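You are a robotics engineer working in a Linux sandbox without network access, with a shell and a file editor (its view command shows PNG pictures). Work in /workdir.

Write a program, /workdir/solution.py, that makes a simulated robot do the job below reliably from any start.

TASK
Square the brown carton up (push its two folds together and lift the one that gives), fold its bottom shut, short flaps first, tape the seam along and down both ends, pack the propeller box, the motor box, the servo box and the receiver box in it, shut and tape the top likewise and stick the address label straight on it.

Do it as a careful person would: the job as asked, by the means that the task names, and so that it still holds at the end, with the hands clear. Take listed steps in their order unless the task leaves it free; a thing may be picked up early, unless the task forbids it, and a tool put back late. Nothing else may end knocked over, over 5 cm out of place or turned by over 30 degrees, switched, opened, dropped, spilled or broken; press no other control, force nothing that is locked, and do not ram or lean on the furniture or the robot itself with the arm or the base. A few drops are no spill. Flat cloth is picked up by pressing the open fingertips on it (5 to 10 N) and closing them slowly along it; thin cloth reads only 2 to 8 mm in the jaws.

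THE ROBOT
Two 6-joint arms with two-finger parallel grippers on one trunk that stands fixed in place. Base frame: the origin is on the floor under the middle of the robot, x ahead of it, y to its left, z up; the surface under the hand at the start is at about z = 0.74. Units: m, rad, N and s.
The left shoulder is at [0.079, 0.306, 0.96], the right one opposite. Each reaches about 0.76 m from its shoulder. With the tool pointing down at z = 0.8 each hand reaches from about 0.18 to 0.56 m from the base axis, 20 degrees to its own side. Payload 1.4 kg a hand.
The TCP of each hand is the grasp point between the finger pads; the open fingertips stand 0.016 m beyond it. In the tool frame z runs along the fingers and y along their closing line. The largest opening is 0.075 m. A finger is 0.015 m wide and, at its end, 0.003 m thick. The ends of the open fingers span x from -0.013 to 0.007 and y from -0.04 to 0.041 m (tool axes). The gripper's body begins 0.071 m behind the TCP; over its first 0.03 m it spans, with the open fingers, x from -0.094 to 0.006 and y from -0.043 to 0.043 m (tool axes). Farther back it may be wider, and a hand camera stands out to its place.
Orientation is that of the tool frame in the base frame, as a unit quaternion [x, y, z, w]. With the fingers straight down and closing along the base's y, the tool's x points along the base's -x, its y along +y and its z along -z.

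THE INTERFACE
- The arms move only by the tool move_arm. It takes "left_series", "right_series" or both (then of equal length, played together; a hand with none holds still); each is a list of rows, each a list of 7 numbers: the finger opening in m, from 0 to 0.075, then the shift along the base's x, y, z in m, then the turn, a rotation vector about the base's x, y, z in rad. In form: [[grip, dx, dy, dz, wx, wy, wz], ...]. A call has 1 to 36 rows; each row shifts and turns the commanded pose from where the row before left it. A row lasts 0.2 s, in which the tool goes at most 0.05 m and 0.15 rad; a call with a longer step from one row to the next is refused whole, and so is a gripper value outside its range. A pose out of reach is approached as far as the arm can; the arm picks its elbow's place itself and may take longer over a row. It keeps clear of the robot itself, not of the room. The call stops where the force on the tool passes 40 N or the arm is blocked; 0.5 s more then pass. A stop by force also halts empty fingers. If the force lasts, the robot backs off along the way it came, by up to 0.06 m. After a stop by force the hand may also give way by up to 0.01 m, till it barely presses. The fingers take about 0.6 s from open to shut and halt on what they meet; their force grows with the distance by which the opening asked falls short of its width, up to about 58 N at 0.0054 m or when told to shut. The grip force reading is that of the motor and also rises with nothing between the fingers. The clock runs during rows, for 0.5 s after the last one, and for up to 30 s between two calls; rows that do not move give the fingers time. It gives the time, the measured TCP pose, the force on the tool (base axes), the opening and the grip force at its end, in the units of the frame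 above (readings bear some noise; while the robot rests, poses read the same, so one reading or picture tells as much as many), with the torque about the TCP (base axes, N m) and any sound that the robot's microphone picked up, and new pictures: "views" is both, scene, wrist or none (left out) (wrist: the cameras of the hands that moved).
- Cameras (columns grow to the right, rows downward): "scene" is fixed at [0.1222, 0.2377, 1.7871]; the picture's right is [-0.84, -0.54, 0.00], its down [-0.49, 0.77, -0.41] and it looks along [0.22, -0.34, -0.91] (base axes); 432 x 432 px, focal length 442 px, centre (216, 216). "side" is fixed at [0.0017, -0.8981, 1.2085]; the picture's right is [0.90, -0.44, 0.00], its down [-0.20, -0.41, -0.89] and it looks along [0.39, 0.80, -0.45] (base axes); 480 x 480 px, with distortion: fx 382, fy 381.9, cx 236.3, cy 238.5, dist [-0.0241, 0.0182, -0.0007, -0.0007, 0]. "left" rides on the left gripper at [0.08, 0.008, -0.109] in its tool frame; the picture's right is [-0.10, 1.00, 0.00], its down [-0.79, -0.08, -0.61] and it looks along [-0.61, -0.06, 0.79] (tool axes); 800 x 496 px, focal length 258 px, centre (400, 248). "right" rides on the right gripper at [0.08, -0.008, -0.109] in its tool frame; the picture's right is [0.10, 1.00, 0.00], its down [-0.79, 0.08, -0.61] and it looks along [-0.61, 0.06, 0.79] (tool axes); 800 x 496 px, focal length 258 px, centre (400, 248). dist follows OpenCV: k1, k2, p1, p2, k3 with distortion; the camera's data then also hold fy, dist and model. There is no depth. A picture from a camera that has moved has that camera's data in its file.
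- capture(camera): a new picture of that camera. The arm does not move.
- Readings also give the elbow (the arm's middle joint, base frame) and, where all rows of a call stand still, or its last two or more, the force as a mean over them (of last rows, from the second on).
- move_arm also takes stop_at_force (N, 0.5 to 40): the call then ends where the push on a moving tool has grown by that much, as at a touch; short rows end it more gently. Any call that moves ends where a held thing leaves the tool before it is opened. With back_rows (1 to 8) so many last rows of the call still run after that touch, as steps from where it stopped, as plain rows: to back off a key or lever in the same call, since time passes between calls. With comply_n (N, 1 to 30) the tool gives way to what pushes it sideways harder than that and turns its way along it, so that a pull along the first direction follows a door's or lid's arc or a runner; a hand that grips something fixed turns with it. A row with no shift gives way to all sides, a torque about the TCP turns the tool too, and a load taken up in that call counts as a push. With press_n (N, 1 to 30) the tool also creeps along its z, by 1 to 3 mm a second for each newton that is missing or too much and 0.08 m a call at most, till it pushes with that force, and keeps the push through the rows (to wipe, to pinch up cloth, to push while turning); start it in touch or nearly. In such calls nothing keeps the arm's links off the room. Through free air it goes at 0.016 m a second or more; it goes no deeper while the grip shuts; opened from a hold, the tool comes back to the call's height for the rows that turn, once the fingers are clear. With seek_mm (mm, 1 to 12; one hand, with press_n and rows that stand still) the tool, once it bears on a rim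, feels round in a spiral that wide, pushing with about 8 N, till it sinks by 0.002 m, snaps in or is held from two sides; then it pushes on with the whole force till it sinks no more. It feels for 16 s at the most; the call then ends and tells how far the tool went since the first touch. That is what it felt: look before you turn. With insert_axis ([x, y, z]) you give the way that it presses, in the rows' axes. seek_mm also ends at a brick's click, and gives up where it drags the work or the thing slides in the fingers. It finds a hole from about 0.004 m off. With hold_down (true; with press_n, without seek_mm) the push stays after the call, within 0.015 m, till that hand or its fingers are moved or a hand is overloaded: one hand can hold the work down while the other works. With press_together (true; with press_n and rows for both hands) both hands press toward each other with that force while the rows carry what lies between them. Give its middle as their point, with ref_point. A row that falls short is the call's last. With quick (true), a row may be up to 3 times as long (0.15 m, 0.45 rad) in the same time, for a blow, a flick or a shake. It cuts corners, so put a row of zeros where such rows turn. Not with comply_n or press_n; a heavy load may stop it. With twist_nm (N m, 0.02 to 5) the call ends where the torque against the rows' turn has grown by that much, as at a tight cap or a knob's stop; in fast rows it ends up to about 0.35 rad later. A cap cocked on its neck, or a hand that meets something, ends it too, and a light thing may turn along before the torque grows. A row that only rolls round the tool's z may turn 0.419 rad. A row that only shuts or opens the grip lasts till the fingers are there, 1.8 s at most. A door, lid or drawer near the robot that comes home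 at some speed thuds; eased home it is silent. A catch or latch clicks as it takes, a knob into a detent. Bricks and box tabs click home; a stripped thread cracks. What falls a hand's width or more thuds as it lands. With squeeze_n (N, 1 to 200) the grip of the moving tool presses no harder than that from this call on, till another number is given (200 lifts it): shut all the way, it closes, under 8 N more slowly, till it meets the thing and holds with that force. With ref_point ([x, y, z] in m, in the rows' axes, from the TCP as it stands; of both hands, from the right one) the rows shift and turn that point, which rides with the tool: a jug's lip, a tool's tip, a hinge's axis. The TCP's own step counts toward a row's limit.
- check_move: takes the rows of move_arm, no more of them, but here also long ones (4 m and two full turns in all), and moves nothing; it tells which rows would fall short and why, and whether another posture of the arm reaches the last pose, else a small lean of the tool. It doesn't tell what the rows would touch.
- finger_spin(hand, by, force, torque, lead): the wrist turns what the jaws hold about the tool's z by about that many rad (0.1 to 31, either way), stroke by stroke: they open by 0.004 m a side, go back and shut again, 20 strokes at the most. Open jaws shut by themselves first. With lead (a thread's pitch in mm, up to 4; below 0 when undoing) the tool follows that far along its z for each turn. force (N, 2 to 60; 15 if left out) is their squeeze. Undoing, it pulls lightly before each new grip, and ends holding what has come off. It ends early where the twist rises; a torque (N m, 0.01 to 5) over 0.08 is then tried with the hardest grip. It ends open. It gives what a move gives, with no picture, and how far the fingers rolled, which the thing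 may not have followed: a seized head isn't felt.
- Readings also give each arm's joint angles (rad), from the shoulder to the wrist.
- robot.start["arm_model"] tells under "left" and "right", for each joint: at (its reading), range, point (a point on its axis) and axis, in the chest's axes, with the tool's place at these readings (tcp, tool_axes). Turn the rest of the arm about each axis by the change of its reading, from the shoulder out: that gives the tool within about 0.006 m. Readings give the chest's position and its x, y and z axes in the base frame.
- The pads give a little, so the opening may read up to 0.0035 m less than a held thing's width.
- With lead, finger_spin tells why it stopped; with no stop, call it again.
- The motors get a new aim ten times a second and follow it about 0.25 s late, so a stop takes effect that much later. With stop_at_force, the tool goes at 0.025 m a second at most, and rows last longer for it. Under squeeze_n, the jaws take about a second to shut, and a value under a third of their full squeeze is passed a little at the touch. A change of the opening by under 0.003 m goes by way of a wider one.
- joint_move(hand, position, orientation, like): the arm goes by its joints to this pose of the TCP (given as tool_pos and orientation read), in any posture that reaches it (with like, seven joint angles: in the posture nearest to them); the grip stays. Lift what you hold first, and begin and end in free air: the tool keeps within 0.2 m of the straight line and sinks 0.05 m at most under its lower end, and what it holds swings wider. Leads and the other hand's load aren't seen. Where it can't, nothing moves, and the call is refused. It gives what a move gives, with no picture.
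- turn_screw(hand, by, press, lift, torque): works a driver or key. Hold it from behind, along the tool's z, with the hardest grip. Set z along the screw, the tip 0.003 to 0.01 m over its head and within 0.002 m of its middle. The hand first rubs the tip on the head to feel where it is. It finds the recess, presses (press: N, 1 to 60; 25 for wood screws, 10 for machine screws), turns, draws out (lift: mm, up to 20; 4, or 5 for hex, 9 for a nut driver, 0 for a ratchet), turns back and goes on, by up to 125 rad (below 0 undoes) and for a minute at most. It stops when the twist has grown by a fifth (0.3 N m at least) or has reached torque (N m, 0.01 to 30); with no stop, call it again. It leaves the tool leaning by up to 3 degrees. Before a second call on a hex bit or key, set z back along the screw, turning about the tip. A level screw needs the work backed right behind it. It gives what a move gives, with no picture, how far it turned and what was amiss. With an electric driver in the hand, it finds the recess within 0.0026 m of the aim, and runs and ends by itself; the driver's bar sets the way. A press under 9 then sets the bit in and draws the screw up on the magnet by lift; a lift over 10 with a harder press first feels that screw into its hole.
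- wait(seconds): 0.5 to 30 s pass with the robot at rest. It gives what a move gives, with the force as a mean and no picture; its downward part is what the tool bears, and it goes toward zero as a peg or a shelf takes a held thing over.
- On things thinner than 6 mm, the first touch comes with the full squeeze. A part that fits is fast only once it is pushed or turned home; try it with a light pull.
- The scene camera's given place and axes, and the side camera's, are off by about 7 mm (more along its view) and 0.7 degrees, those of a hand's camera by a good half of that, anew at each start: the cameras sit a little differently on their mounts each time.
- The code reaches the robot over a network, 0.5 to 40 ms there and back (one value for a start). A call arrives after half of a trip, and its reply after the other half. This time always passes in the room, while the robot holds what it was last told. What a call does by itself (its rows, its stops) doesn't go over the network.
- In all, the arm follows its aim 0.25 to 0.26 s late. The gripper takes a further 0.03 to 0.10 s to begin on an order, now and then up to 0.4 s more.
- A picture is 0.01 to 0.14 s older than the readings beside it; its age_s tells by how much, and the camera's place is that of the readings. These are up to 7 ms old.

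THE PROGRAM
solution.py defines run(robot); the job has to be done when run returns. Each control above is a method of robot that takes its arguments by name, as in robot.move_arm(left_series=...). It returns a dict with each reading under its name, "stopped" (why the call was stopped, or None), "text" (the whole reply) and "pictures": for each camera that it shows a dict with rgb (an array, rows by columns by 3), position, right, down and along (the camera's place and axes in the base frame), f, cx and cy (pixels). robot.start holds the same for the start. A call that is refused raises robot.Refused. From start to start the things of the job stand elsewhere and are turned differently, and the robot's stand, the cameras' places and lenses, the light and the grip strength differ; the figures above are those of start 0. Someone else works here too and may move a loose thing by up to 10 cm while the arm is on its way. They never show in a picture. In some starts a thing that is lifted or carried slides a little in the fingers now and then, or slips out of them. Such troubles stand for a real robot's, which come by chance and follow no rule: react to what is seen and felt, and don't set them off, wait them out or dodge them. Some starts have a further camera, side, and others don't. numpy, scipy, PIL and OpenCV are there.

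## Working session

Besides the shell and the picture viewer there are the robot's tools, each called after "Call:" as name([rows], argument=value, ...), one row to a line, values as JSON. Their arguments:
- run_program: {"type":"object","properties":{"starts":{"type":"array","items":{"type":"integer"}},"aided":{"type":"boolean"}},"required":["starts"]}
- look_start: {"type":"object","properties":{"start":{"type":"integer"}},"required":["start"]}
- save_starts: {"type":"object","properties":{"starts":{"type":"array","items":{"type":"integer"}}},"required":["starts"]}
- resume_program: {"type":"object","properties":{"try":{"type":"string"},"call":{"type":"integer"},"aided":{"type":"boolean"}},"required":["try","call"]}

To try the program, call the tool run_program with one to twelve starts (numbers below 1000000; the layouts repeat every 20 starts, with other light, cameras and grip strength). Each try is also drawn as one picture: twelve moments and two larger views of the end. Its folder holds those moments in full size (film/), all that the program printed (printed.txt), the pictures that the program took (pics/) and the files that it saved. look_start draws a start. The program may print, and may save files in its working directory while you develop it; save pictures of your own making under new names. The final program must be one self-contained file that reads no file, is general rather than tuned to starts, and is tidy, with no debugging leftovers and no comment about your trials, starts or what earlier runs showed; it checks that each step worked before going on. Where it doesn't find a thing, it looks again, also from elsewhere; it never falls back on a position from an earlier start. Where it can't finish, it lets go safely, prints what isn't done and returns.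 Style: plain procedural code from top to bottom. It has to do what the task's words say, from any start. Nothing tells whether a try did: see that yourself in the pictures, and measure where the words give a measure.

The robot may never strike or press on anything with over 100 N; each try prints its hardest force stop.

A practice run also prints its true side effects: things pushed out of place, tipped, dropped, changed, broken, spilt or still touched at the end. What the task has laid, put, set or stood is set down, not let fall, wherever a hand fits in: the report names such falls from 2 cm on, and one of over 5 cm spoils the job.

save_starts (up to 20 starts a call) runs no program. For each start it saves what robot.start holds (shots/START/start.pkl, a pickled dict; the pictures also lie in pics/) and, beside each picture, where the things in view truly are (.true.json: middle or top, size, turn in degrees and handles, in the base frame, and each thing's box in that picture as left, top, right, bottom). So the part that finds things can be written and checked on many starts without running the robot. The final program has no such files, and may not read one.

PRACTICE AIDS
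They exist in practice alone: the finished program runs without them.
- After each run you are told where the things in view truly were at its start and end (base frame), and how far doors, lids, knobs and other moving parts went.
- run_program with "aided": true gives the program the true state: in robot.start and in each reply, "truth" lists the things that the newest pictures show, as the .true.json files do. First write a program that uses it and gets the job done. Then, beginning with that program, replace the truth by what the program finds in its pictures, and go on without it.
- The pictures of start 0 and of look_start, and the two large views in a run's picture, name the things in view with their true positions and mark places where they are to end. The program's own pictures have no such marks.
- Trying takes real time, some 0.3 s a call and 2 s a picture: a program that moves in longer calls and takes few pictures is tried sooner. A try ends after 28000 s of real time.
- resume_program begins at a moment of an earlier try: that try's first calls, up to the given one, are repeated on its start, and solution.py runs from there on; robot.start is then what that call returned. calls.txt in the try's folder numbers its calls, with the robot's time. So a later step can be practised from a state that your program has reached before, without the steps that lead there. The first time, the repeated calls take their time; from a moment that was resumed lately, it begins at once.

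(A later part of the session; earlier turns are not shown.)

```bash
cd /workdir; dev/L; cat dev/L; cat dev/V; cat dev/mont.py; ls runs/066_start2/pics | head -80
```

```text
resumed; off by [array([-0.1,  0.3,  0.1]), array([0. , 0. , 0.1])]
above [(array([ 8., -4., 47.]), 1, 39, [0.862, 0.929])] [-20.  -1.  74.] 0.0002 [-0.7  0.5  0.6] [ 0.5 -0.9  0.2] None
(0.02, 0.055) [(array([10., -4., 29.]), 1, 38, [0.845, 0.91])] [-19.   0.  55.] 0.0002 [-0.1 -0.3 -1. ] [ 0.9  0.  -0.1] None
(0.01, 0.04) [(array([ 5., -6., 23.]), 1, 29, [0.845, 0.897])] [-30.  -1.  40.] 0.0002 [-0.7 -0.3  1.5] [ 1.1 -0.7 -0.1] None
(0.003, 0.022) [(array([ 0., -6., 14.]), 1, 17, [0.845, 0.879])] [-37.  -1.  22.] 0.0002 [-0.5  0.2  2. ] [ 1.8 -0.1 -0.2] None
(0, 0.01) [(array([-1., -6.,  8.]), 1, 7, [0.845, 0.868])] [-40.  -1.  11.] 0.0002 [-0.1 -0.1  1.9] [ 1.  -0.8  0.3] None
('dab', 0.043) [(array([-1., -6.,  8.]), 0, 10, [0.844, 0.868])] [-39.  -1.  12.] 0.0002 [-0.9  0.5  1.1] [-0.1  1.   8.7] None
('dab', 0.014) [(array([-1., -6.,  8.]), 0, 11, [0.845, 0.868])] [-39.  -1.  12.] 0.0002 [-1.   0.8  0.1] [-2.6 -0.5  9.5] None
== MARK held call 609 wall 50
open [(array([-1., -5.,  6.]), 0, 12, [0.844, 0.863])] [-39.  -2.  13.] 0.014 [-0.7  1.   1.5] [ 0.7  0.3 11. ] None
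back [(array([-2., -5.,  2.]), 0, 10, [0.844, 0.856])] [-60.  -1.  14.] 0.014 [ 1.1 -2.3 -1.1] [ 1.8 -0.1 10.9] None
away [(array([-2., -5.,  2.]), 0, 9, [0.844, 0.855])] [-97.  -0.  42.] 0.014 [ 1.6 -2.3 -1.7] [ 2.  -0.6 10.4] None
('dab', -0.014) [(array([-3., -6., -3.]), 0, 0, [0.844, 0.845])] [-585.  111.  114.] 0.014 [-0.6 -0.1 -1.3] [ 1.9  0.5 12.7] None
('dab', -0.043) [(array([-3., -6., -3.]), 0, 0, [0.844, 0.845])] [-585.  111.  115.] 0.014 [-1.5 -1.  -0.8] [ 0.3  0.6 11.6] None
end [(array([-3., -6., -3.]), 0, 0, [0.844, 0.845])] [-585.  111.  115.] 0.014 [ 0.2 -0.4 -0.2] [-0.2 -0.4 -2.1] None
        at [ 0.372 -0.177  0.052] yaw 23.8 phi 0.1 side 0.0 BT=90 BW=92 FT=90 LT=90 RT=90 RW=88
== MARK labelled call 631 wall 82
#!/bin/bash
d=$(ls -d /workdir/runs/${1:-*}* | tail -1); grep -v "^left True\|^right True\|^    pics" $d/log.txt | cut -c1-260
#!/bin/bash
cd /workdir; dev/L; python3 dev/mont.py L "$@" 2>&1 | tail -1
"""mont.py RUN cols width item...  item = number[:x0,y0,x1,y1] ; wrist pictures are turned by 180 degrees"""
import sys,glob
from PIL import Image, ImageDraw
run=sorted(glob.glob(f'/workdir/runs/{int(sys.argv[1]):03d}_*'))[0] if sys.argv[1].isdigit() else sorted(glob.glob('/workdir/runs/*'))[-1]
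cols=int(sys.argv[2]); W=int(sys.argv[3]); ims=[]
items=sys.argv[4:]
if len(items)==1 and items[0].split(':')[0] in('scene','side','left','right','all'):
    cam,_,cr=items[0].partition(':')
    items=[f.split('/')[-1][:-4]+':'+cr for f in sorted(glob.glob(run+'/p[0-9]*.png')) if (cam=='all' or cam in f.split('/')[-1]) and 'p000' not in f]
for it in items:
    n,_,crop=it.partition(':')
    fs=sorted(glob.glob(f'{run}/p{int(n):03d}_*.png')) if n.isdigit() else sorted(glob.glob(f'{run}/pics/{n}*.png')+glob.glob(f'{run}/{n}*.png'))
    for f in fs:
        im=Image.open(f).convert('RGB')
        if im.width==800: im=im.rotate(180)
        if crop: im=im.crop([int(v) for v in crop.split(',')])
        im=im.resize((W,int(im.height*W/im.width)),Image.LANCZOS)
        ImageDraw.Draw(im).text((3,3),f.split('/')[-1][:-4],fill=(255,255,0)); ims.append(im)
ims=ims or [Image.new("RGB",(W,20))]
rows=[ims[i:i+cols] for i in range(0,len(ims),cols)]
M=Image.new('RGB',(W*cols,sum(max(i.height for i in r) for r in rows))); y=0
for r in rows:
    for k,i in enumerate(r): M.paste(i,(k*W,y))
    y+=max(i.height for i in r)
M.save('/workdir/tmp/m.png'); print(M.size)
658_side.json
658_side.png
659_left.json
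659_left.png
663_side.json
663_side.png
665_side.json
665_side.png
667_side.json
667_side.png
669_side.json
669_side.png
672_side.json
672_side.png
676_side.json
676_side.png
681_side.json
681_side.png
682_left.json
682_left.png
684_side.json
684_side.png
685_left.json
685_left.png
687_side.json
687_side.png
688_left.json
688_left.png
692_side.json
692_side.png
695_side.json
695_side.png
698_side.json
698_side.png
699_scene.json
699_scene.png
700_scene.json
700_scene.png
```

```bash
cd /workdir; python3 dev/mont.py 66 3 500 658_side:120,100,420,330 669_side:120,100,420,330 676_side:120,100,420,330 684_side:120,100,420,330 698_side:120,100,420,330 699_scene:120,100,400,330
```

```text
(1500, 793)
```

View /workdir/tmp/m.png

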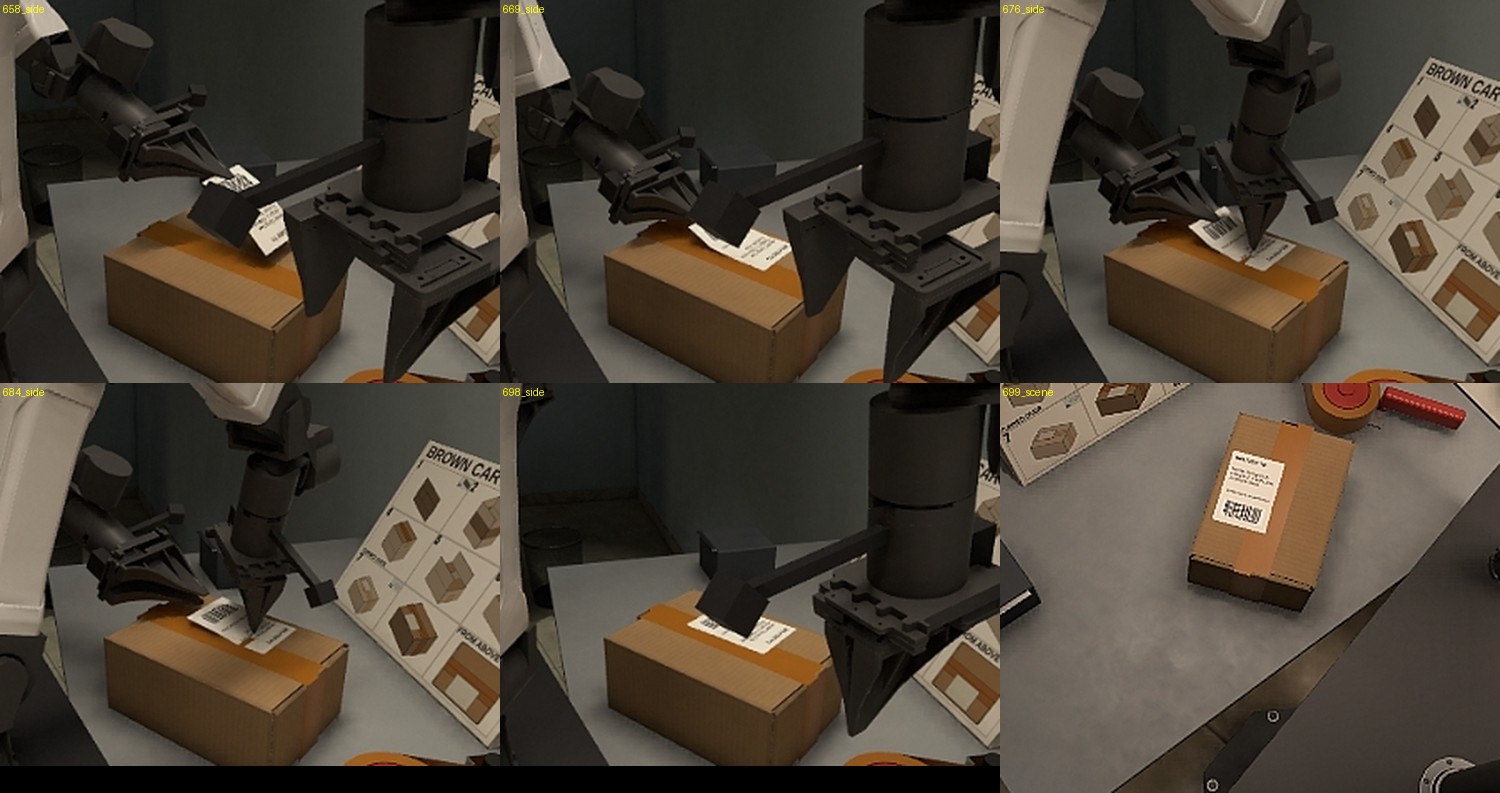

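```bash
cd /workdir/dev; cat core.py cam.py body.py motion.py
```

```text
import numpy as np
import cv2
from scipy.spatial.transform import Rotation
from scipy.optimize import least_squares

TABLE = 0.74
OPEN = 0.075
HANDS = ("left", "right")
X, Y, Z = np.eye(3)
S = {}
DBG = [lambda *a: 0]


def unit(v):
    v = np.asarray(v, float)
    return v / np.linalg.norm(v)


def turn(vec):
    return cv2.Rodrigues(np.asarray(vec, float))[0]


def rot(axis, degrees):
    return turn(unit(axis) * np.radians(degrees))


def rotvec(R):
    return Rotation.from_matrix(R).as_rotvec()


def pose(p, R=np.eye(3)):
    T = np.eye(4)
    T[:3, :3] = R
    T[:3, 3] = p
    return T


def inv(T):
    return pose(-T[:3, :3].T @ T[:3, 3], T[:3, :3].T)


def apply(T, points):
    return np.asarray(points, float) @ T[:3, :3].T + T[:3, 3]


def shifted(T, d):
    return pose(T[:3, 3] + d, T[:3, :3])


def aim(z, x):
    """Tool axes with the fingers along z and the camera side toward x."""
    z = unit(z)
    y = unit(np.cross(z, x))
    return np.column_stack([np.cross(y, z), y, z])


def blend(A, B, s):
    return pose(A[:3, 3] + s * (B[:3, 3] - A[:3, 3]), turn(s * rotvec(B[:3, :3] @ A[:3, :3].T)) @ A[:3, :3])


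def apart(A, B):
    return np.linalg.norm(B[:3, 3] - A[:3, 3]), np.linalg.norm(rotvec(B[:3, :3] @ A[:3, :3].T))


BASE = {"left": np.array([0.06, 0.3, 0.96]), "right": np.array([0.06, -0.3, 0.96])}
WRIST = np.array([-0.0445, 0.0, -0.1665])
UPPER, FORE, KINK, NECK = 0.264, 0.2523, 0.2403, 0.074
LIMITS = np.array([[-2.5, 2.5], [-1.536, 2.059], [0.035, 3.054], [-1.536, 1.536], [-1.536, 1.536], [-2.059, 2.059]])


def joints(hand, T):
    """Joint angles for a tool pose, and how far (rad) they stay from their ends; below 0 it is out of reach."""
    w = apply(T, WRIST) - BASE[hand]
    yaw = np.arctan2(w[1], w[0])
    R = turn(-yaw * Z) @ T[:3, :3]
    side = np.arcsin(np.clip(R[1, 2], -1, 1))
    pitch = np.arctan2(R[0, 2], R[2, 2])
    if pitch < -0.5:
        pitch += 2 * np.pi
    local = (turn(pitch * Y) @ turn(-side * X)).T @ R
    roll = np.arctan2(local[1, 0], local[0, 0])
    r = np.hypot(w[0], w[1]) - 0.02 - NECK * np.sin(pitch)
    h = w[2] - NECK * np.cos(pitch)
    c = (r * r + h * h - UPPER ** 2 - FORE ** 2) / (2 * UPPER * FORE)
    bend = np.arccos(np.clip(c, -1, 1))
    shoulder = np.arctan2(r, h) - np.arctan2(FORE * np.sin(bend), UPPER + FORE * np.cos(bend))
    q = np.array([yaw, shoulder, bend + KINK, pitch - shoulder - bend - KINK, side, roll])
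    room = min((q - LIMITS[:, 0]).min(), (LIMITS[:, 1] - q).min(), (0.97 - c) * 2)
    return q, room


def links(hand, q):
    """Shoulder, elbow, the two wrist points and the tool pose for these joint angles."""
    Rz = turn(q[0] * Z)
    shoulder = BASE[hand] + Rz @ (0.02 * X)
    elbow = shoulder + Rz @ turn(q[1] * Y) @ (UPPER * Z)
    first = elbow + Rz @ turn((q[1] + q[2] - KINK) * Y) @ (FORE * Z)
    R = Rz @ turn((q[1] + q[2] + q[3]) * Y)
    second = first + R @ (NECK * Z)
    R = R @ turn(-q[4] * X) @ turn(q[5] * Z)
    return shoulder, elbow, first, second, pose(second - R @ WRIST, R)


def jacobian(hand, q):
    """How the TCP's place and turn change with each joint."""
    T = links(hand, q)[-1]
    near = [links(hand, q + 1e-5 * e)[-1] for e in np.eye(6)]
    return np.column_stack([np.r_[N[:3, 3] - T[:3, 3], rotvec(N[:3, :3] @ T[:3, :3].T)] / 1e-5 for N in near])
from core import *


def view_of(picture):
    """A picture with its camera's pose as a matrix."""
    R = np.column_stack([picture["right"], picture["down"], picture["along"]])
    u, _, vt = np.linalg.svd(R)
    return dict(rgb=picture["rgb"], T=pose(picture["position"], u @ vt), f=picture["f"], fy=picture.get("fy", picture["f"]),
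                c=np.array([picture["cx"], picture["cy"]]) - 0.5, dist=picture.get("dist"))


def project(view, points, T=None):
    T = view["T"] if T is None else T
    p = (np.asarray(points, float) - T[:3, 3]) @ T[:3, :3]
    n = p[..., :2] / np.maximum(p[..., 2:], 0.005)
    if view["dist"] is not None:
        r2 = np.minimum((n ** 2).sum(-1, keepdims=True), 2)
        n = n * (1 + view["dist"][0] * r2 + view["dist"][1] * r2 * r2)
    return n * [view["f"], view["fy"]] + view["c"]


def on_plane(view, pixels, height):
    n = (np.asarray(pixels, float) - view["c"]) / [view["f"], view["fy"]]
    rays = np.concatenate([n, np.ones(n.shape[:-1] + (1,))], -1) @ view["T"][:3, :3].T
    return view["T"][:3, 3] + rays * ((height - view["T"][2, 3]) / np.minimum(rays[..., 2:], -1e-3))


def sample(image, pixels):
    p = np.asarray(pixels, np.float32)
    flat = p.reshape(-1, p.shape[-2], 2) if p.ndim > 2 else p[None]
    out = cv2.remap(image, flat[..., 0], flat[..., 1], cv2.INTER_LINEAR, borderMode=cv2.BORDER_REPLICATE)
    return out.reshape(p.shape[:-1] + image.shape[2:])
from cam import *


def cuboid(lo, hi):
    return np.array([[x, y, z] for x in (lo[0], hi[0]) for y in (lo[1], hi[1]) for z in (lo[2], hi[2])], float)


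def barrel(a, b, radius, n=8):
    R = aim(np.subtract(b, a), [0.31, 0.52, 0.79])
    ring = radius * np.array([np.cos(t) * R[:, 0] + np.sin(t) * R[:, 1] for t in np.arange(n) * 2 * np.pi / n])
    return np.vstack([ring + a, ring + b])


def hand_parts(hand, opening):
    """Convex pieces of a hand, as corner points in the tool frame."""
    parts = []
    for s in (-1, 1):
        g = opening / 2
        parts.append(np.array([[x, s * (g + y), z] for x, y, z in (
            (0.006, 0, 0.016), (-0.011, 0, 0.016), (0.006, 0.003, 0.016), (-0.011, 0.003, 0.016), (0.006, 0.008, -0.008),
            (0.006, 0, -0.06), (0.006, 0.022, -0.06), (-0.05, 0, -0.045), (-0.05, 0.022, -0.06), (-0.05, 0, -0.06))]))
        parts.append(cuboid((-0.094, s * (g - 0.015), -0.067), (0.006, s * (g + 0.022), -0.056)))
    parts.append(cuboid((-0.078, -0.043, -0.093), (-0.011, 0.043, -0.064)))
    parts.append(barrel((-0.0445, 0, -0.09), (-0.0445, 0, -0.2), 0.031))
    y = 0.008 if hand == "left" else -0.008
    parts.append(barrel((0.083, y, -0.112), (0.1, y, -0.134), 0.018))
    parts.append(barrel((0.09, y, -0.125), (-0.02, 0, -0.14), 0.006, 4))
    return parts


def arm_parts(hand, T, opening):
    """Convex pieces of a whole arm in the base frame, for this tool pose."""
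    q = joints(hand, T)[0]
    shoulder, elbow, first, second, _ = links(hand, q)
    across = turn(q[0] * Z) @ Y
    out = -np.cross(across, unit(second - first))
    bent = elbow + 0.06 * np.cross(unit(first - elbow), across)
    return [apply(T, p) for p in hand_parts(hand, opening)] + [
        barrel(second + 0.03 * out, second + 0.078 * out, 0.033), barrel(first, second + 0.04 * out - 0.03 * unit(second - first), 0.03),
        barrel(first - 0.035 * across, first + 0.035 * across, 0.035), barrel(first, bent, 0.038),
        barrel(elbow, bent, 0.05), barrel(shoulder, elbow, 0.042)]


def paint(view, parts, grow=0, T=None):
    """The picture's mask of these convex pieces."""
    T = view["T"] if T is None else T
    mask = np.zeros(view["rgb"].shape[:2], np.uint8)
    for part in parts:
        part = part[(part - T[:3, 3]) @ T[:3, 2] > 0.015]
        if len(part) > 2:
            cv2.fillConvexPoly(mask, cv2.convexHull(np.clip(project(view, part, T), -4000, 4000).round().astype(np.int32)), 1)
    return cv2.dilate(mask, cv2.getStructuringElement(cv2.MORPH_ELLIPSE, (2 * grow + 1,) * 2)) if grow else mask
from cam import *


class Trouble(Exception):
    """A step did not work."""


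def as_read(hand, reading=None):
    r = reading or S["reading"]
    return pose(r[hand + "_tool_pos"], Rotation.from_quat(r[hand + "_orientation"]).as_matrix())


def truly(hand, T, error):
    """Where the tool is when it reads T. error holds six joint offsets and a shift."""
    return shifted(links(hand, joints(hand, T)[0] + error[:6])[-1], error[6:])


def to_read(hand, T):
    error = S["error"][hand]
    return links(hand, joints(hand, shifted(T, -error[6:]))[0] - error[:6])[-1]


def measured(hand):
    return truly(hand, as_read(hand), S["error"][hand])


def force(hand):
    return np.array(S["reading"][hand + "_force"])


def gap(hand):
    return S["reading"][hand + "_finger_gap"]


def aimed(hand):
    return truly(hand, S["sent"][hand], S["error"][hand])


def begin(robot):
    S.update(robot=robot, reading=robot.start, error={h: np.zeros(9) for h in HANDS}, grey={}, world={}, load={h: np.zeros((0, 4)) for h in HANDS})
    S["sent"] = {h: as_read(h) for h in HANDS}
    S["grip"] = {h: min(OPEN, gap(h)) for h in HANDS}
    S["mount"] = {h: inv(as_read(h)) @ view_of(robot.start["pictures"][h])["T"] for h in HANDS}
    S["mount"].update({c: view_of(p)["T"] for c, p in robot.start["pictures"].items() if c not in HANDS})


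def line(A, B, speed=0.2, spin=0.62):
    """The poses, one a row, that lead from A to B."""
    d, a = apart(A, B)
    n = max(1, int(np.ceil(max(d / (0.2 * speed), a / (0.2 * spin)) - 1e-6)))
    return [blend(A, B, (i + 1) / n) for i in range(n)]


def route(hand, stops, speed=0.2, spin=0.62):
    rows, last = [], aimed(hand)
    for T in stops:
        rows += line(last, T, speed, spin)
        last = T
    return rows


def play(paths, grips=None, **options):
    """Play one pose a row for each hand in paths. Tells whether all rows ran."""
    n = max(len(p) for p in paths.values())
    paths = {h: list(p) + [p[-1]] * (n - len(p)) for h, p in paths.items()}
    grips = {h: np.broadcast_to((grips or {}).get(h, S["grip"][h]), n) for h in paths}
    for h, path in paths.items():
        if min(joints(h, T)[1] for T in path) < -0.08:
            raise Trouble(f"the {h} hand cannot reach that far {min((joints(h, T)[1], i, len(path), list(joints(h, T)[0].round(2))) for i, T in enumerate(path))}")
    for i in range(0, n, 36):
        series = {}
        for h, path in paths.items():
            rows, last = [], S["sent"][h]
            for T, g in zip(path[i:i + 36], grips[h][i:]):
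                T = to_read(h, T)
                d, a = apart(last, T)
                T = blend(last, T, min(1, 0.0499 / (d + 1e-9), 0.1499 / (a + 1e-9)))
                rows.append([float(v) for v in (g, *(T[:3, 3] - last[:3, 3]), *rotvec(T[:3, :3] @ last[:3, :3].T))])
                last = T
            series[h + "_series"] = rows
            S["sent"][h], S["grip"][h] = last, rows[-1][0]
        S["reading"] = r = S["robot"].move_arm(**series, **options)
        if r["stopped"] or "short by" in r["text"]:
            for h in paths:
                S["sent"][h] = as_read(h)
            return False
    return True


def go(hand, *stops, grip=None, speed=0.2, spin=0.62, **options):
    return play({hand: route(hand, stops, speed, spin)}, None if grip is None else {hand: grip}, **options)


def go_both(left, right, grips=None, speed=0.2, spin=0.62, **options):
    """Take both hands through their lists of poses, in step."""
    paths, last = {h: [] for h in HANDS}, {h: aimed(h) for h in HANDS}
    for pair in zip(left, right):
        n = max(len(line(last[h], T, speed, spin)) for h, T in zip(HANDS, pair))
        for h, T in zip(HANDS, pair):
            paths[h] += [blend(last[h], T, (i + 1) / n) for i in range(n)]
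            last[h] = T
    return play(paths, grips, **options)


def settle(goals, within=0.002, tries=3):
    """Correct what the soft joints leave short of these poses. Gives each hand's lead, the shift that its aim needs."""
    for k in range(tries):
        paths = {}
        for h, T in goals.items():
            now, A = measured(h), aimed(h)
            d, a = apart(now, T)
            if a > 0.035 and k == 0:
                paths[h] = line(A, pose(A[:3, 3] + T[:3, 3] - now[:3, 3], T[:3, :3] @ now[:3, :3].T @ A[:3, :3]))
            elif d > within:
                paths[h] = line(A, shifted(A, 0.85 * (T[:3, 3] - now[:3, 3])))
        if paths:
            play(paths)
    return {h: aimed(h)[:3, 3] - T[:3, 3] for h, T in goals.items()}


def tip(point, R):
    """The tool pose that has the fingertips' middle at this point."""
    return pose(point - R @ [-0.0025, 0, 0.016], R)


STIFF = np.array([250, 250, 200, 12, 14, 9])


def bearing(hand, T, push, point=(-0.0025, 0, 0.016)):
    """The aim that makes the soft arm stand at T while that point of the tool pushes with this force."""
    q = joints(hand, T)[0]
    return links(hand, q + jacobian(hand, q).T @ np.r_[push, np.cross(T[:3, :3] @ point, push)] / STIFF)[-1]
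```

```bash
cd /workdir/dev; cat fit.py survey.py
```

```text
from body import *

LONG, WIDE, HIGH, BOARD, FLAP = 0.24, 0.17, 0.101, 0.0035, 0.085


def prepare(view, grey=None):
    """Add white-balanced colour measures to a view. grey is the table's colour in this camera."""
    rgb = cv2.GaussianBlur(view["rgb"].astype(np.float32), (0, 0), 0.6)
    if grey is None:
        spots = np.array([[x, y, TABLE] for x in np.arange(0.22, 0.62, 0.01) for y in np.arange(-0.5, 0.2, 0.01)])
        spots = spots[(spots - view["T"][:3, 3]) @ view["T"][:3, 2] > 0.03]
        px = project(view, spots)
        px = px[((px > 0) & (px < np.array(rgb.shape[1::-1]) - 1)).all(1)]
        c = sample(rgb, px) + 1
        warm = np.log(c[:, 0] / c[:, 2])
        c = c[(c[:, 1] > 0.8 * np.median(c[:, 1])) & (np.abs(np.log(c[:, 0] * c[:, 2] / c[:, 1] ** 2)) < 0.2) & (warm > -0.1)]
        warm = np.log(c[:, 0] / c[:, 2])
        grey = np.median(c[warm < np.percentile(warm, 10) + 0.15], 0)
    view["grey"] = grey
    view["lin"] = lin = (rgb / grey).astype(np.float32)
    log = np.log(lin + 0.03)
    view["u"], view["w"] = u, w = log[..., 0] - log[..., 1], log[..., 1] - log[..., 2]
    warm = lin[..., 0] - lin[..., 2]
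    view["card"] = np.dstack([warm, ramp(u, 0.08, 0.16) * ramp(w, 0.08, 0.18) * ramp(w - u, -0.25, -0.1) * ramp(w - 2 * u, 0.45, 0.25) * ramp(warm, 0.1, 0.2)])
    return view


def ramp(x, a, b):
    return np.clip((x - a) / (b - a), 0, 1).astype(np.float32)


def rim_samples(view, T, faces, hidden, step=7):
    """Points on the outline of these quadrilaterals as seen from T: face, corner, and part of the way to the next."""
    scale = 3
    px = project(view, faces, T)
    front = (((faces - T[:3, 3]) @ T[:3, 2]) > 0.01).all(1)
    h, w = hidden.shape
    cover = np.zeros((h * scale, w * scale), np.uint8)
    for face, quad, whole in zip(faces, px, front):
        if not whole:
            fine = np.linspace(face, np.roll(face, -1, 0), 30).reshape(-1, 3)
            quad = project(view, fine[(fine - T[:3, 3]) @ T[:3, 2] > 0.01], T)
        if len(quad) > 2:
            cv2.fillConvexPoly(cover, cv2.convexHull(((quad + 0.5) * scale).astype(np.int32)), 1)
    picks = []
    for i, face in enumerate(faces):
        for k in range(4):
            n = int(np.clip(np.linalg.norm(px[i, k] - px[i, (k + 1) % 4]) / step, 2, 60))
            picks += [(i, k, t) for t in (np.arange(n) + 0.5) / n]
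    picks = np.array(picks)
    i, k = picks[:, 0].astype(int), picks[:, 1].astype(int)
    P = rim_points(faces, picks)
    p = project(view, P, T)
    along = project(view, P + 1e-3 * (faces[i, (k + 1) % 4] - faces[i, k]), T) - p
    normal = along[:, ::-1] * [1, -1] / (np.linalg.norm(along, axis=1, keepdims=True) + 1e-12)
    inward = project(view, P + 1e-2 * (faces[i].mean(1) - P), T) - p
    normal *= np.where((normal * inward).sum(1) > 0, -1, 1)[:, None]
    ok = ((P - T[:3, 3]) @ T[:3, 2] > 0.02) & ((p > 3) & (p < [w - 4, h - 4])).all(1)
    ok &= sample(cover, (p + 1.5 * normal + 0.5) * scale) == 0
    ok &= sample(cover, (p - 2 * normal + 0.5) * scale) == 1
    ok &= sample(hidden, p) == 0
    return picks[ok], p[ok], normal[ok]


def rim_points(faces, picks):
    i, k, t = picks[:, 0].astype(int), picks[:, 1].astype(int), picks[:, 2:]
    return faces[i, k] * (1 - t) + faces[i, (k + 1) % 4] * t


def find_rim(image, hidden, p, normal, reach):
    """Where, along each normal, the thing ends. image holds a colour contrast and how like the thing each pixel is."""
    d = np.arange(-reach - 3, reach + 3.01, 0.5)
    px = p[:, None] + d[:, None] * normal[:, None]
    level, like = np.moveaxis(sample(image, px), -1, 0)
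    blind = (sample(hidden, px) > 0) | ((px < 1) | (px > np.array(hidden.shape[::-1]) - 2)).any(-1)
    n = len(d) - 12
    inside = sum(level[:, j:j + n] for j in (1, 2, 3, 4)) / 4
    outside = sum(level[:, j:j + n] for j in (8, 9, 10, 11)) / 4
    score = (inside - outside) / (np.abs(inside) + 0.1) * like[:, 2:2 + n] * ~(blind[:, :n] | blind[:, 12:])
    best = (score * np.exp(-0.5 * (d[6:-6] / reach) ** 2)).argmax(1)
    rows = np.arange(len(p))[:, None]
    near = best[:, None] + np.arange(2, 11)
    slope = np.maximum(level[rows, near - 1] - level[rows, near + 1], 0) ** 2 + 1e-9
    return (slope * d[near]).sum(1) / slope.sum(1), ramp(score[rows[:, 0], best], 0.2, 0.45)


def fit_outline(scene, x, spread, views, reaches, key="card"):
    """Fit x so that the faces of scene(x) = (faces, camera poses) have the outline that the views show.

    Returns x, its covariance, and for each view the rim points expected and those found where expected."""
    start, x, spread = np.array(x, float), np.array(x, float), np.array(spread, float)
    for reach in reaches:
        faces, cameras = scene(x)
        found = []
        for view, T in zip(views, cameras):
            picks, p, normal = rim_samples(view, T, faces, view["hidden"])
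            shift, weight = find_rim(view[key], view["hidden"], p, normal, reach) if len(p) else (np.zeros(0),) * 2
            found.append((picks, p + shift[:, None] * normal, normal, weight))

        def misses(x):
            faces, cameras = scene(x)
            return [((project(v, rim_points(faces, f[0]), T) - f[1]) * f[2]).sum(1) for v, T, f in zip(views, cameras, found)]

        weight = np.concatenate([f[3] for f in found])
        now = np.concatenate(misses(x))
        J = np.column_stack([(np.concatenate(misses(x + 1e-3 * e)) - now) / 1e-3 for e in np.diag(spread)])
        step = np.zeros(len(x))
        for scale in (reach / 2, reach / 3, reach / 4, reach / 4):
            w = weight / (1 + ((now + J @ step) / scale) ** 2) ** 2 / max(1, reach / 4) ** 2
            H = J.T @ (w[:, None] * J) + np.eye(len(x))
            step = -np.linalg.solve(H, J.T @ (w * now) + (x - start) / spread)
        x = x + step * spread
    tally = np.array([(len(m), ((np.abs(m) < 1.5) & (f[3] > 0.3)).sum()) for m, f in zip(misses(x), found)])
    return x, np.linalg.inv(H) * np.outer(spread, spread), tally


def nudge(x):
    return pose(x[:3], turn(x[3:6]))
from fit import *
from motion import *

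BEAM = cuboid((-0.07, -0.44, 0.79), (0.158, 0.44, 0.862))
POST = barrel((-0.047, 0, 0.86), (-0.047, 0, 1.7), 0.03)
TIPS = np.array([[0.005, -0.039, 0.015], [0.005, 0.039, 0.015]])


def frame(x, y, yaw, z=TABLE):
    return pose([x, y, z], turn(yaw * Z))


def look(camera):
    """A new picture with its corrected camera pose, its colour measures and a mask of the robot."""
    return seen(camera, S["robot"].capture(camera=camera)["pictures"][camera])


def seen(camera, picture):
    view = view_of(picture)
    view["camera"] = camera
    view["T"] = measured(camera) @ S["mount"][camera] if camera in HANDS else S["mount"][camera]
    prepare(view, S["grey"].get(camera))
    others = [p for h in HANDS if h != camera for p in arm_parts(h, measured(h), gap(h))]
    view["hidden"] = paint(view, others + [BEAM, POST], 16 if camera in HANDS else 5)
    if camera in HANDS:
        view["read"] = as_read(camera)
        view["hidden"] |= paint(view, [apply(measured(camera), p) for p in hand_parts(camera, gap(camera))[:6]], 14)
    return view


def flat_faces():
    """The upper layer of the flat carton. Its middle is the origin, y points to the left fold, x to the top flaps."""
    left, slot = (LONG + WIDE) / 2 + 0.0016, (LONG - WIDE) / 2

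    def quad(y0, y1, x0, x1):
        return [[x, y, np.interp(y, [slot, left], [0.0135, 0.007])] for x, y in ((x0, y0), (x0, y1), (x1, y1), (x1, y0))]

    faces = [quad(slot, left, -0.047, 0.047), quad(-left, slot, -HIGH / 2, HIGH / 2)]
    for s in (-1, 1):
        faces += [quad(slot + 0.0033, left - 0.0037, s * 0.047, s * 0.1358), quad(0.0037 - left, slot - 0.0033, s * HIGH / 2, s * 0.1358)]
    return np.array(faces)


def table_map(view, image, height, step=0.005):
    """The picture laid out on a level plane: its values, where they are known, and the places of the cells."""
    cells = np.dstack([*np.meshgrid(np.arange(-0.05, 0.9, step), np.arange(-0.85, 0.5, step), indexing="ij")])
    cells = np.dstack([cells, np.full(cells.shape[:2], height)])
    px = project(view, cells)
    known = ((cells - view["T"][:3, 3]) @ view["T"][:3, 2] > 0.03) & ((px > 1) & (px < np.array(image.shape[1::-1]) - 2)).all(-1)
    return sample(image, px), known & (sample(view["hidden"], px) == 0), cells


def match_flat(view, near=None):
    """The place (x, y, yaw) where the flat carton's outline best covers the brown of a picture, and how well."""
    like, known, cells = table_map(view, view["card"][..., 1], TABLE + 0.01)
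    vote = ((2 * like - 1) * known).astype(np.float32)
    allowed = (cells[..., 0] > 0.15) & (cells[..., 0] < 0.7) & (np.abs(cells[..., 1]) < 0.5)
    if near is not None:
        allowed &= np.linalg.norm(cells[..., :2] - near[:2], axis=-1) < 0.13
    grid = np.dstack(np.meshgrid(*[np.arange(-58, 59) * 0.005] * 2, indexing="ij"))
    best = (-np.inf,)
    for yaw in np.radians(np.arange(-45, 46, 3)) if near is None else near[2] + np.radians(np.arange(-15, 16, 3)):
        beyond = (np.abs(grid @ turn(yaw * Z)[:2, :2]) - [0.1358, 0.205]).max(-1)
        kernel = np.where(beyond < 0, np.where(beyond > -0.025, 1, 0.3), np.where(beyond < 0.025, -1, 0)).astype(np.float32)
        score = np.where(allowed, cv2.filter2D(vote, -1, kernel / np.abs(kernel).sum(), borderType=cv2.BORDER_CONSTANT), -1)
        k = np.unravel_index(score.argmax(), score.shape)
        if score[k] > best[0]:
            best = (score[k], np.array([*cells[k][:2], yaw]))
    return best[1], best[0]


def find_flat(view):
    place, score = match_flat(view)
    place, _, tally = fit_outline(lambda x: (apply(frame(*x), flat_faces()), [view["T"]]), place, [0.02, 0.02, 0.1], [view], (6, 4, 3, 2))
    return place, score, tally[0]


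def sweep(hand, q0, q1, pace=1):
    """The rows that take the arm from one set of joint angles to another."""
    fine = [links(hand, q0 + s * (q1 - q0))[-1] for s in np.linspace(0, 1, 13)]
    n = int(np.ceil(12 * max(max(d / 0.046, a / 0.14) for d, a in map(apart, fine, fine[1:])) / pace)) or 1
    return [links(hand, q0 + s * (q1 - q0))[-1] for s in np.arange(1, n + 1) / n]


def parking(hand):
    return pose([0.27, 0.42 if hand == "left" else -0.5, 0.98], aim([0.15, 0, -1], -X))


def viewpoints(hand, K, count):
    """Joint angles, as unlike as may be, from which the hand's camera sees the flat carton at K, with free ways between them."""
    def roomy(T):
        P = np.vstack(arm_parts(hand, T, OPEN)[:-2])
        return (P[:, 2].min() > 0.845 and apply(inv(K), P)[:, 0].max() < 0.24 and np.maximum(P[:, 0] - 0.19, P[:, 2] - 0.9).min() > 0
                and np.hypot(P[:, 0] + 0.047, P[:, 1]).min() > 0.14 and (P[:, 1].max() < 0.24 if hand == "right" else P[:, 1].min() > -0.32))

    chance, pool = np.random.default_rng(0), []
    for _ in range(2500):
        d = chance.uniform([-0.25, -0.33, 0.19], [0.15, 0.33, 0.42])
        R = aim(-d, Y) @ rot(Z, chance.uniform(0, 360)) @ rot(X, chance.uniform(-30, 0)) @ rot(Y, chance.uniform(-25, 25))
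        T = pose(K[:3, 3] + d, R) @ inv(S["mount"][hand])
        q, room = joints(hand, T)
        if np.linalg.norm(d) < 0.45 and room > 0.12 and roomy(T):
            pool.append(q)
    home = joints(hand, parking(hand))[0]
    pool, chosen = np.array(pool), []
    while len(chosen) < count and len(pool):
        spread = np.min([np.linalg.norm((pool - q) * [2, 2, 2, 1, 1.3, 0.5], axis=1) for q in chosen or [home]], 0)
        k = spread.argmax() if chosen else spread.argmin()
        if all(roomy(links(hand, q + s * (pool[k] - q))[-1]) for q in chosen + [home] for s in (0.3, 0.7)):
            chosen.append(pool[k])
        pool = np.delete(pool, k, 0)
    order = [home]
    while chosen:
        order.append(chosen.pop(np.argmin([np.abs(q - order[-1]).max() for q in chosen])))
    return order[1:]


def sight(view, place):
    """The camera's pose relative to the flat carton, with its covariance, or None if the outline does not fit."""
    faces = flat_faces()
    T = inv(frame(*match_flat(view, place)[0])) @ view["T"]
    wide = view["camera"] in HANDS
    x, C, tally = fit_outline(lambda x: (faces, [T @ nudge(x)]), np.zeros(6), [0.03] * 3 + [0.1 if wide else 0.03] * 3, [view],
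                              (24, 18, 12, 8, 5, 3, 3, 2) if wide else (4, 3, 2, 2))
    if tally[0, 1] > max(30, 0.6 * tally[0, 0]):
        return view["camera"], view.get("read"), T @ nudge(x), C


def fingertips(hand, views):
    """Where the corners of the open fingertips show in the hand's camera, or None."""
    red = np.percentile([v["rgb"][..., 0] for v in views], 75, axis=0).astype(np.float32)
    tips = []
    for u, v in project(views[0], TIPS, S["mount"][hand]):
        x0, y0 = int(u) - 28, int(v) - 32
        patch = cv2.resize(red[y0:y0 + 64, x0:x0 + 56], None, fx=4, fy=4, interpolation=cv2.INTER_CUBIC)
        dark, light = np.percentile(patch[-40:], 15), np.median(patch[:40])
        if light < 1.8 * dark:
            return None
        labels = cv2.connectedComponents((patch < 0.45 * dark + 0.55 * light).astype(np.uint8))[1]
        ys, xs = np.nonzero(labels == np.bincount(labels[-1][labels[-1] > 0]).argmax())
        if ys.min() < 8:
            return None
        tips.append([x0 + (xs[ys < ys.min() + 8].mean() + 0.5) / 4 - 0.5, y0 + ys.min() / 4 - 0.5])
    return views[0], np.array(tips)


def calibrate(sightings, tips, place, mounts):
    """Fit the arms' errors, the cameras' mounts and the carton's place to the sightings."""
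    cameras = (*HANDS, "scene")
    spread = np.r_[[0.1, 0.1, 0.3], [0.015, 0.015, 0.02, 0.045, 0.03, 0.05, 0.005, 0.005, 0.005] * 2,
                   ([0.004] * 3 + [0.007] * 3) * 2, [0.008] * 3 + [0.012] * 3]
    slack = np.diag([0.0012] * 3 + [0.005] * 3) ** 2
    whiten = [np.linalg.inv(np.linalg.cholesky(C + slack * (c in HANDS))) for c, _, _, C in sightings]
    middle = {h: pose([0.33, BASE[h][1] / 2, 0.87], aim(-Z, -X)) for h in HANDS}

    def split(y):
        x = y * spread
        error = {h: np.r_[e[:6], e[6:] + (middle[h] - truly(h, middle[h], e))[:3, 3] + e[6:]] for h, e in zip(HANDS, x[3:21].reshape(2, 9))}
        return place + x[:3], error, {c: mounts[c] @ nudge(n) for c, n in zip(cameras, x[21:].reshape(3, 6))}

    def misses(y):
        at, error, mount = split(y)
        out = []
        for (c, read, T, _), W in zip(sightings, whiten):
            D = inv(frame(*at) @ T) @ (truly(c, read, error[c]) @ mount[c] if c in HANDS else mount[c])
            out.append(W @ np.r_[D[:3, 3], rotvec(D[:3, :3])])
        out += [(project(t[0], TIPS, mount[h]) - t[1]).ravel() / 1.2 for h, t in tips.items() if t]
        return np.concatenate(out + [y])

    y = np.zeros(len(spread))
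    for step in range(4):
        r = misses(y)
        if step < 2:
            J = np.column_stack([(misses(y + 1e-3 * e) - r) / 1e-3 for e in np.eye(len(y))])
        misfit = np.sqrt((r[:6 * len(sightings)].reshape(-1, 6) ** 2).mean(1))
        weight = np.ones(len(r))
        weight[:6 * len(sightings)] = np.repeat(1 / np.sqrt(1 + (step > 0) * (misfit / 2) ** 4), 6)
        y -= np.linalg.lstsq(J * weight[:, None], r * weight, rcond=None)[0]
    at, S["error"], mount = split(y)
    S["mount"].update(mount)
    return at, misfit


def survey(count=8):
    """Look at the flat carton from many sides to learn how the arms and cameras truly stand. Gives the carton's place."""
    mounts = dict(S["mount"])
    go_both([parking("left")], [parking("right")], {h: OPEN for h in HANDS})
    scene = look("scene")
    S["grey"]["scene"] = scene["grey"]
    guess = place = find_flat(scene)[0]
    sightings, tips = [s for s in [sight(scene, place)] if s], {}
    for hand in HANDS:
        views = []
        for q in viewpoints(hand, frame(*place), count):
            play({hand: sweep(hand, joints(hand, aimed(hand))[0], q)})
            views.append(look(hand))
            found = sight(views[-1], place)
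            if found:
                sightings.append(found)
                place, misfit = calibrate(sightings, tips, guess, mounts)
            print(hand, bool(found), place, np.round(misfit, 1))
        S["grey"][hand] = np.median([v["grey"] for v in views], 0)
        tips[hand] = fingertips(hand, views)
        play({hand: sweep(hand, joints(hand, aimed(hand))[0], joints(hand, parking(hand))[0])})
    place, misfit = calibrate(sightings, tips, guess, mounts)
    print(place, np.round(misfit, 1), {h: t and t[1] for h, t in tips.items()})
    for c in mounts:
        D = inv(mounts[c]) @ S["mount"][c]
        print(c, np.round(S["error"].get(c, 0) * np.r_[[57.3] * 6, [1e3] * 3], 1), np.round(D[:3, 3] * 1e3, 1), np.round(np.degrees(rotvec(D[:3, :3])), 2))
    return place
```

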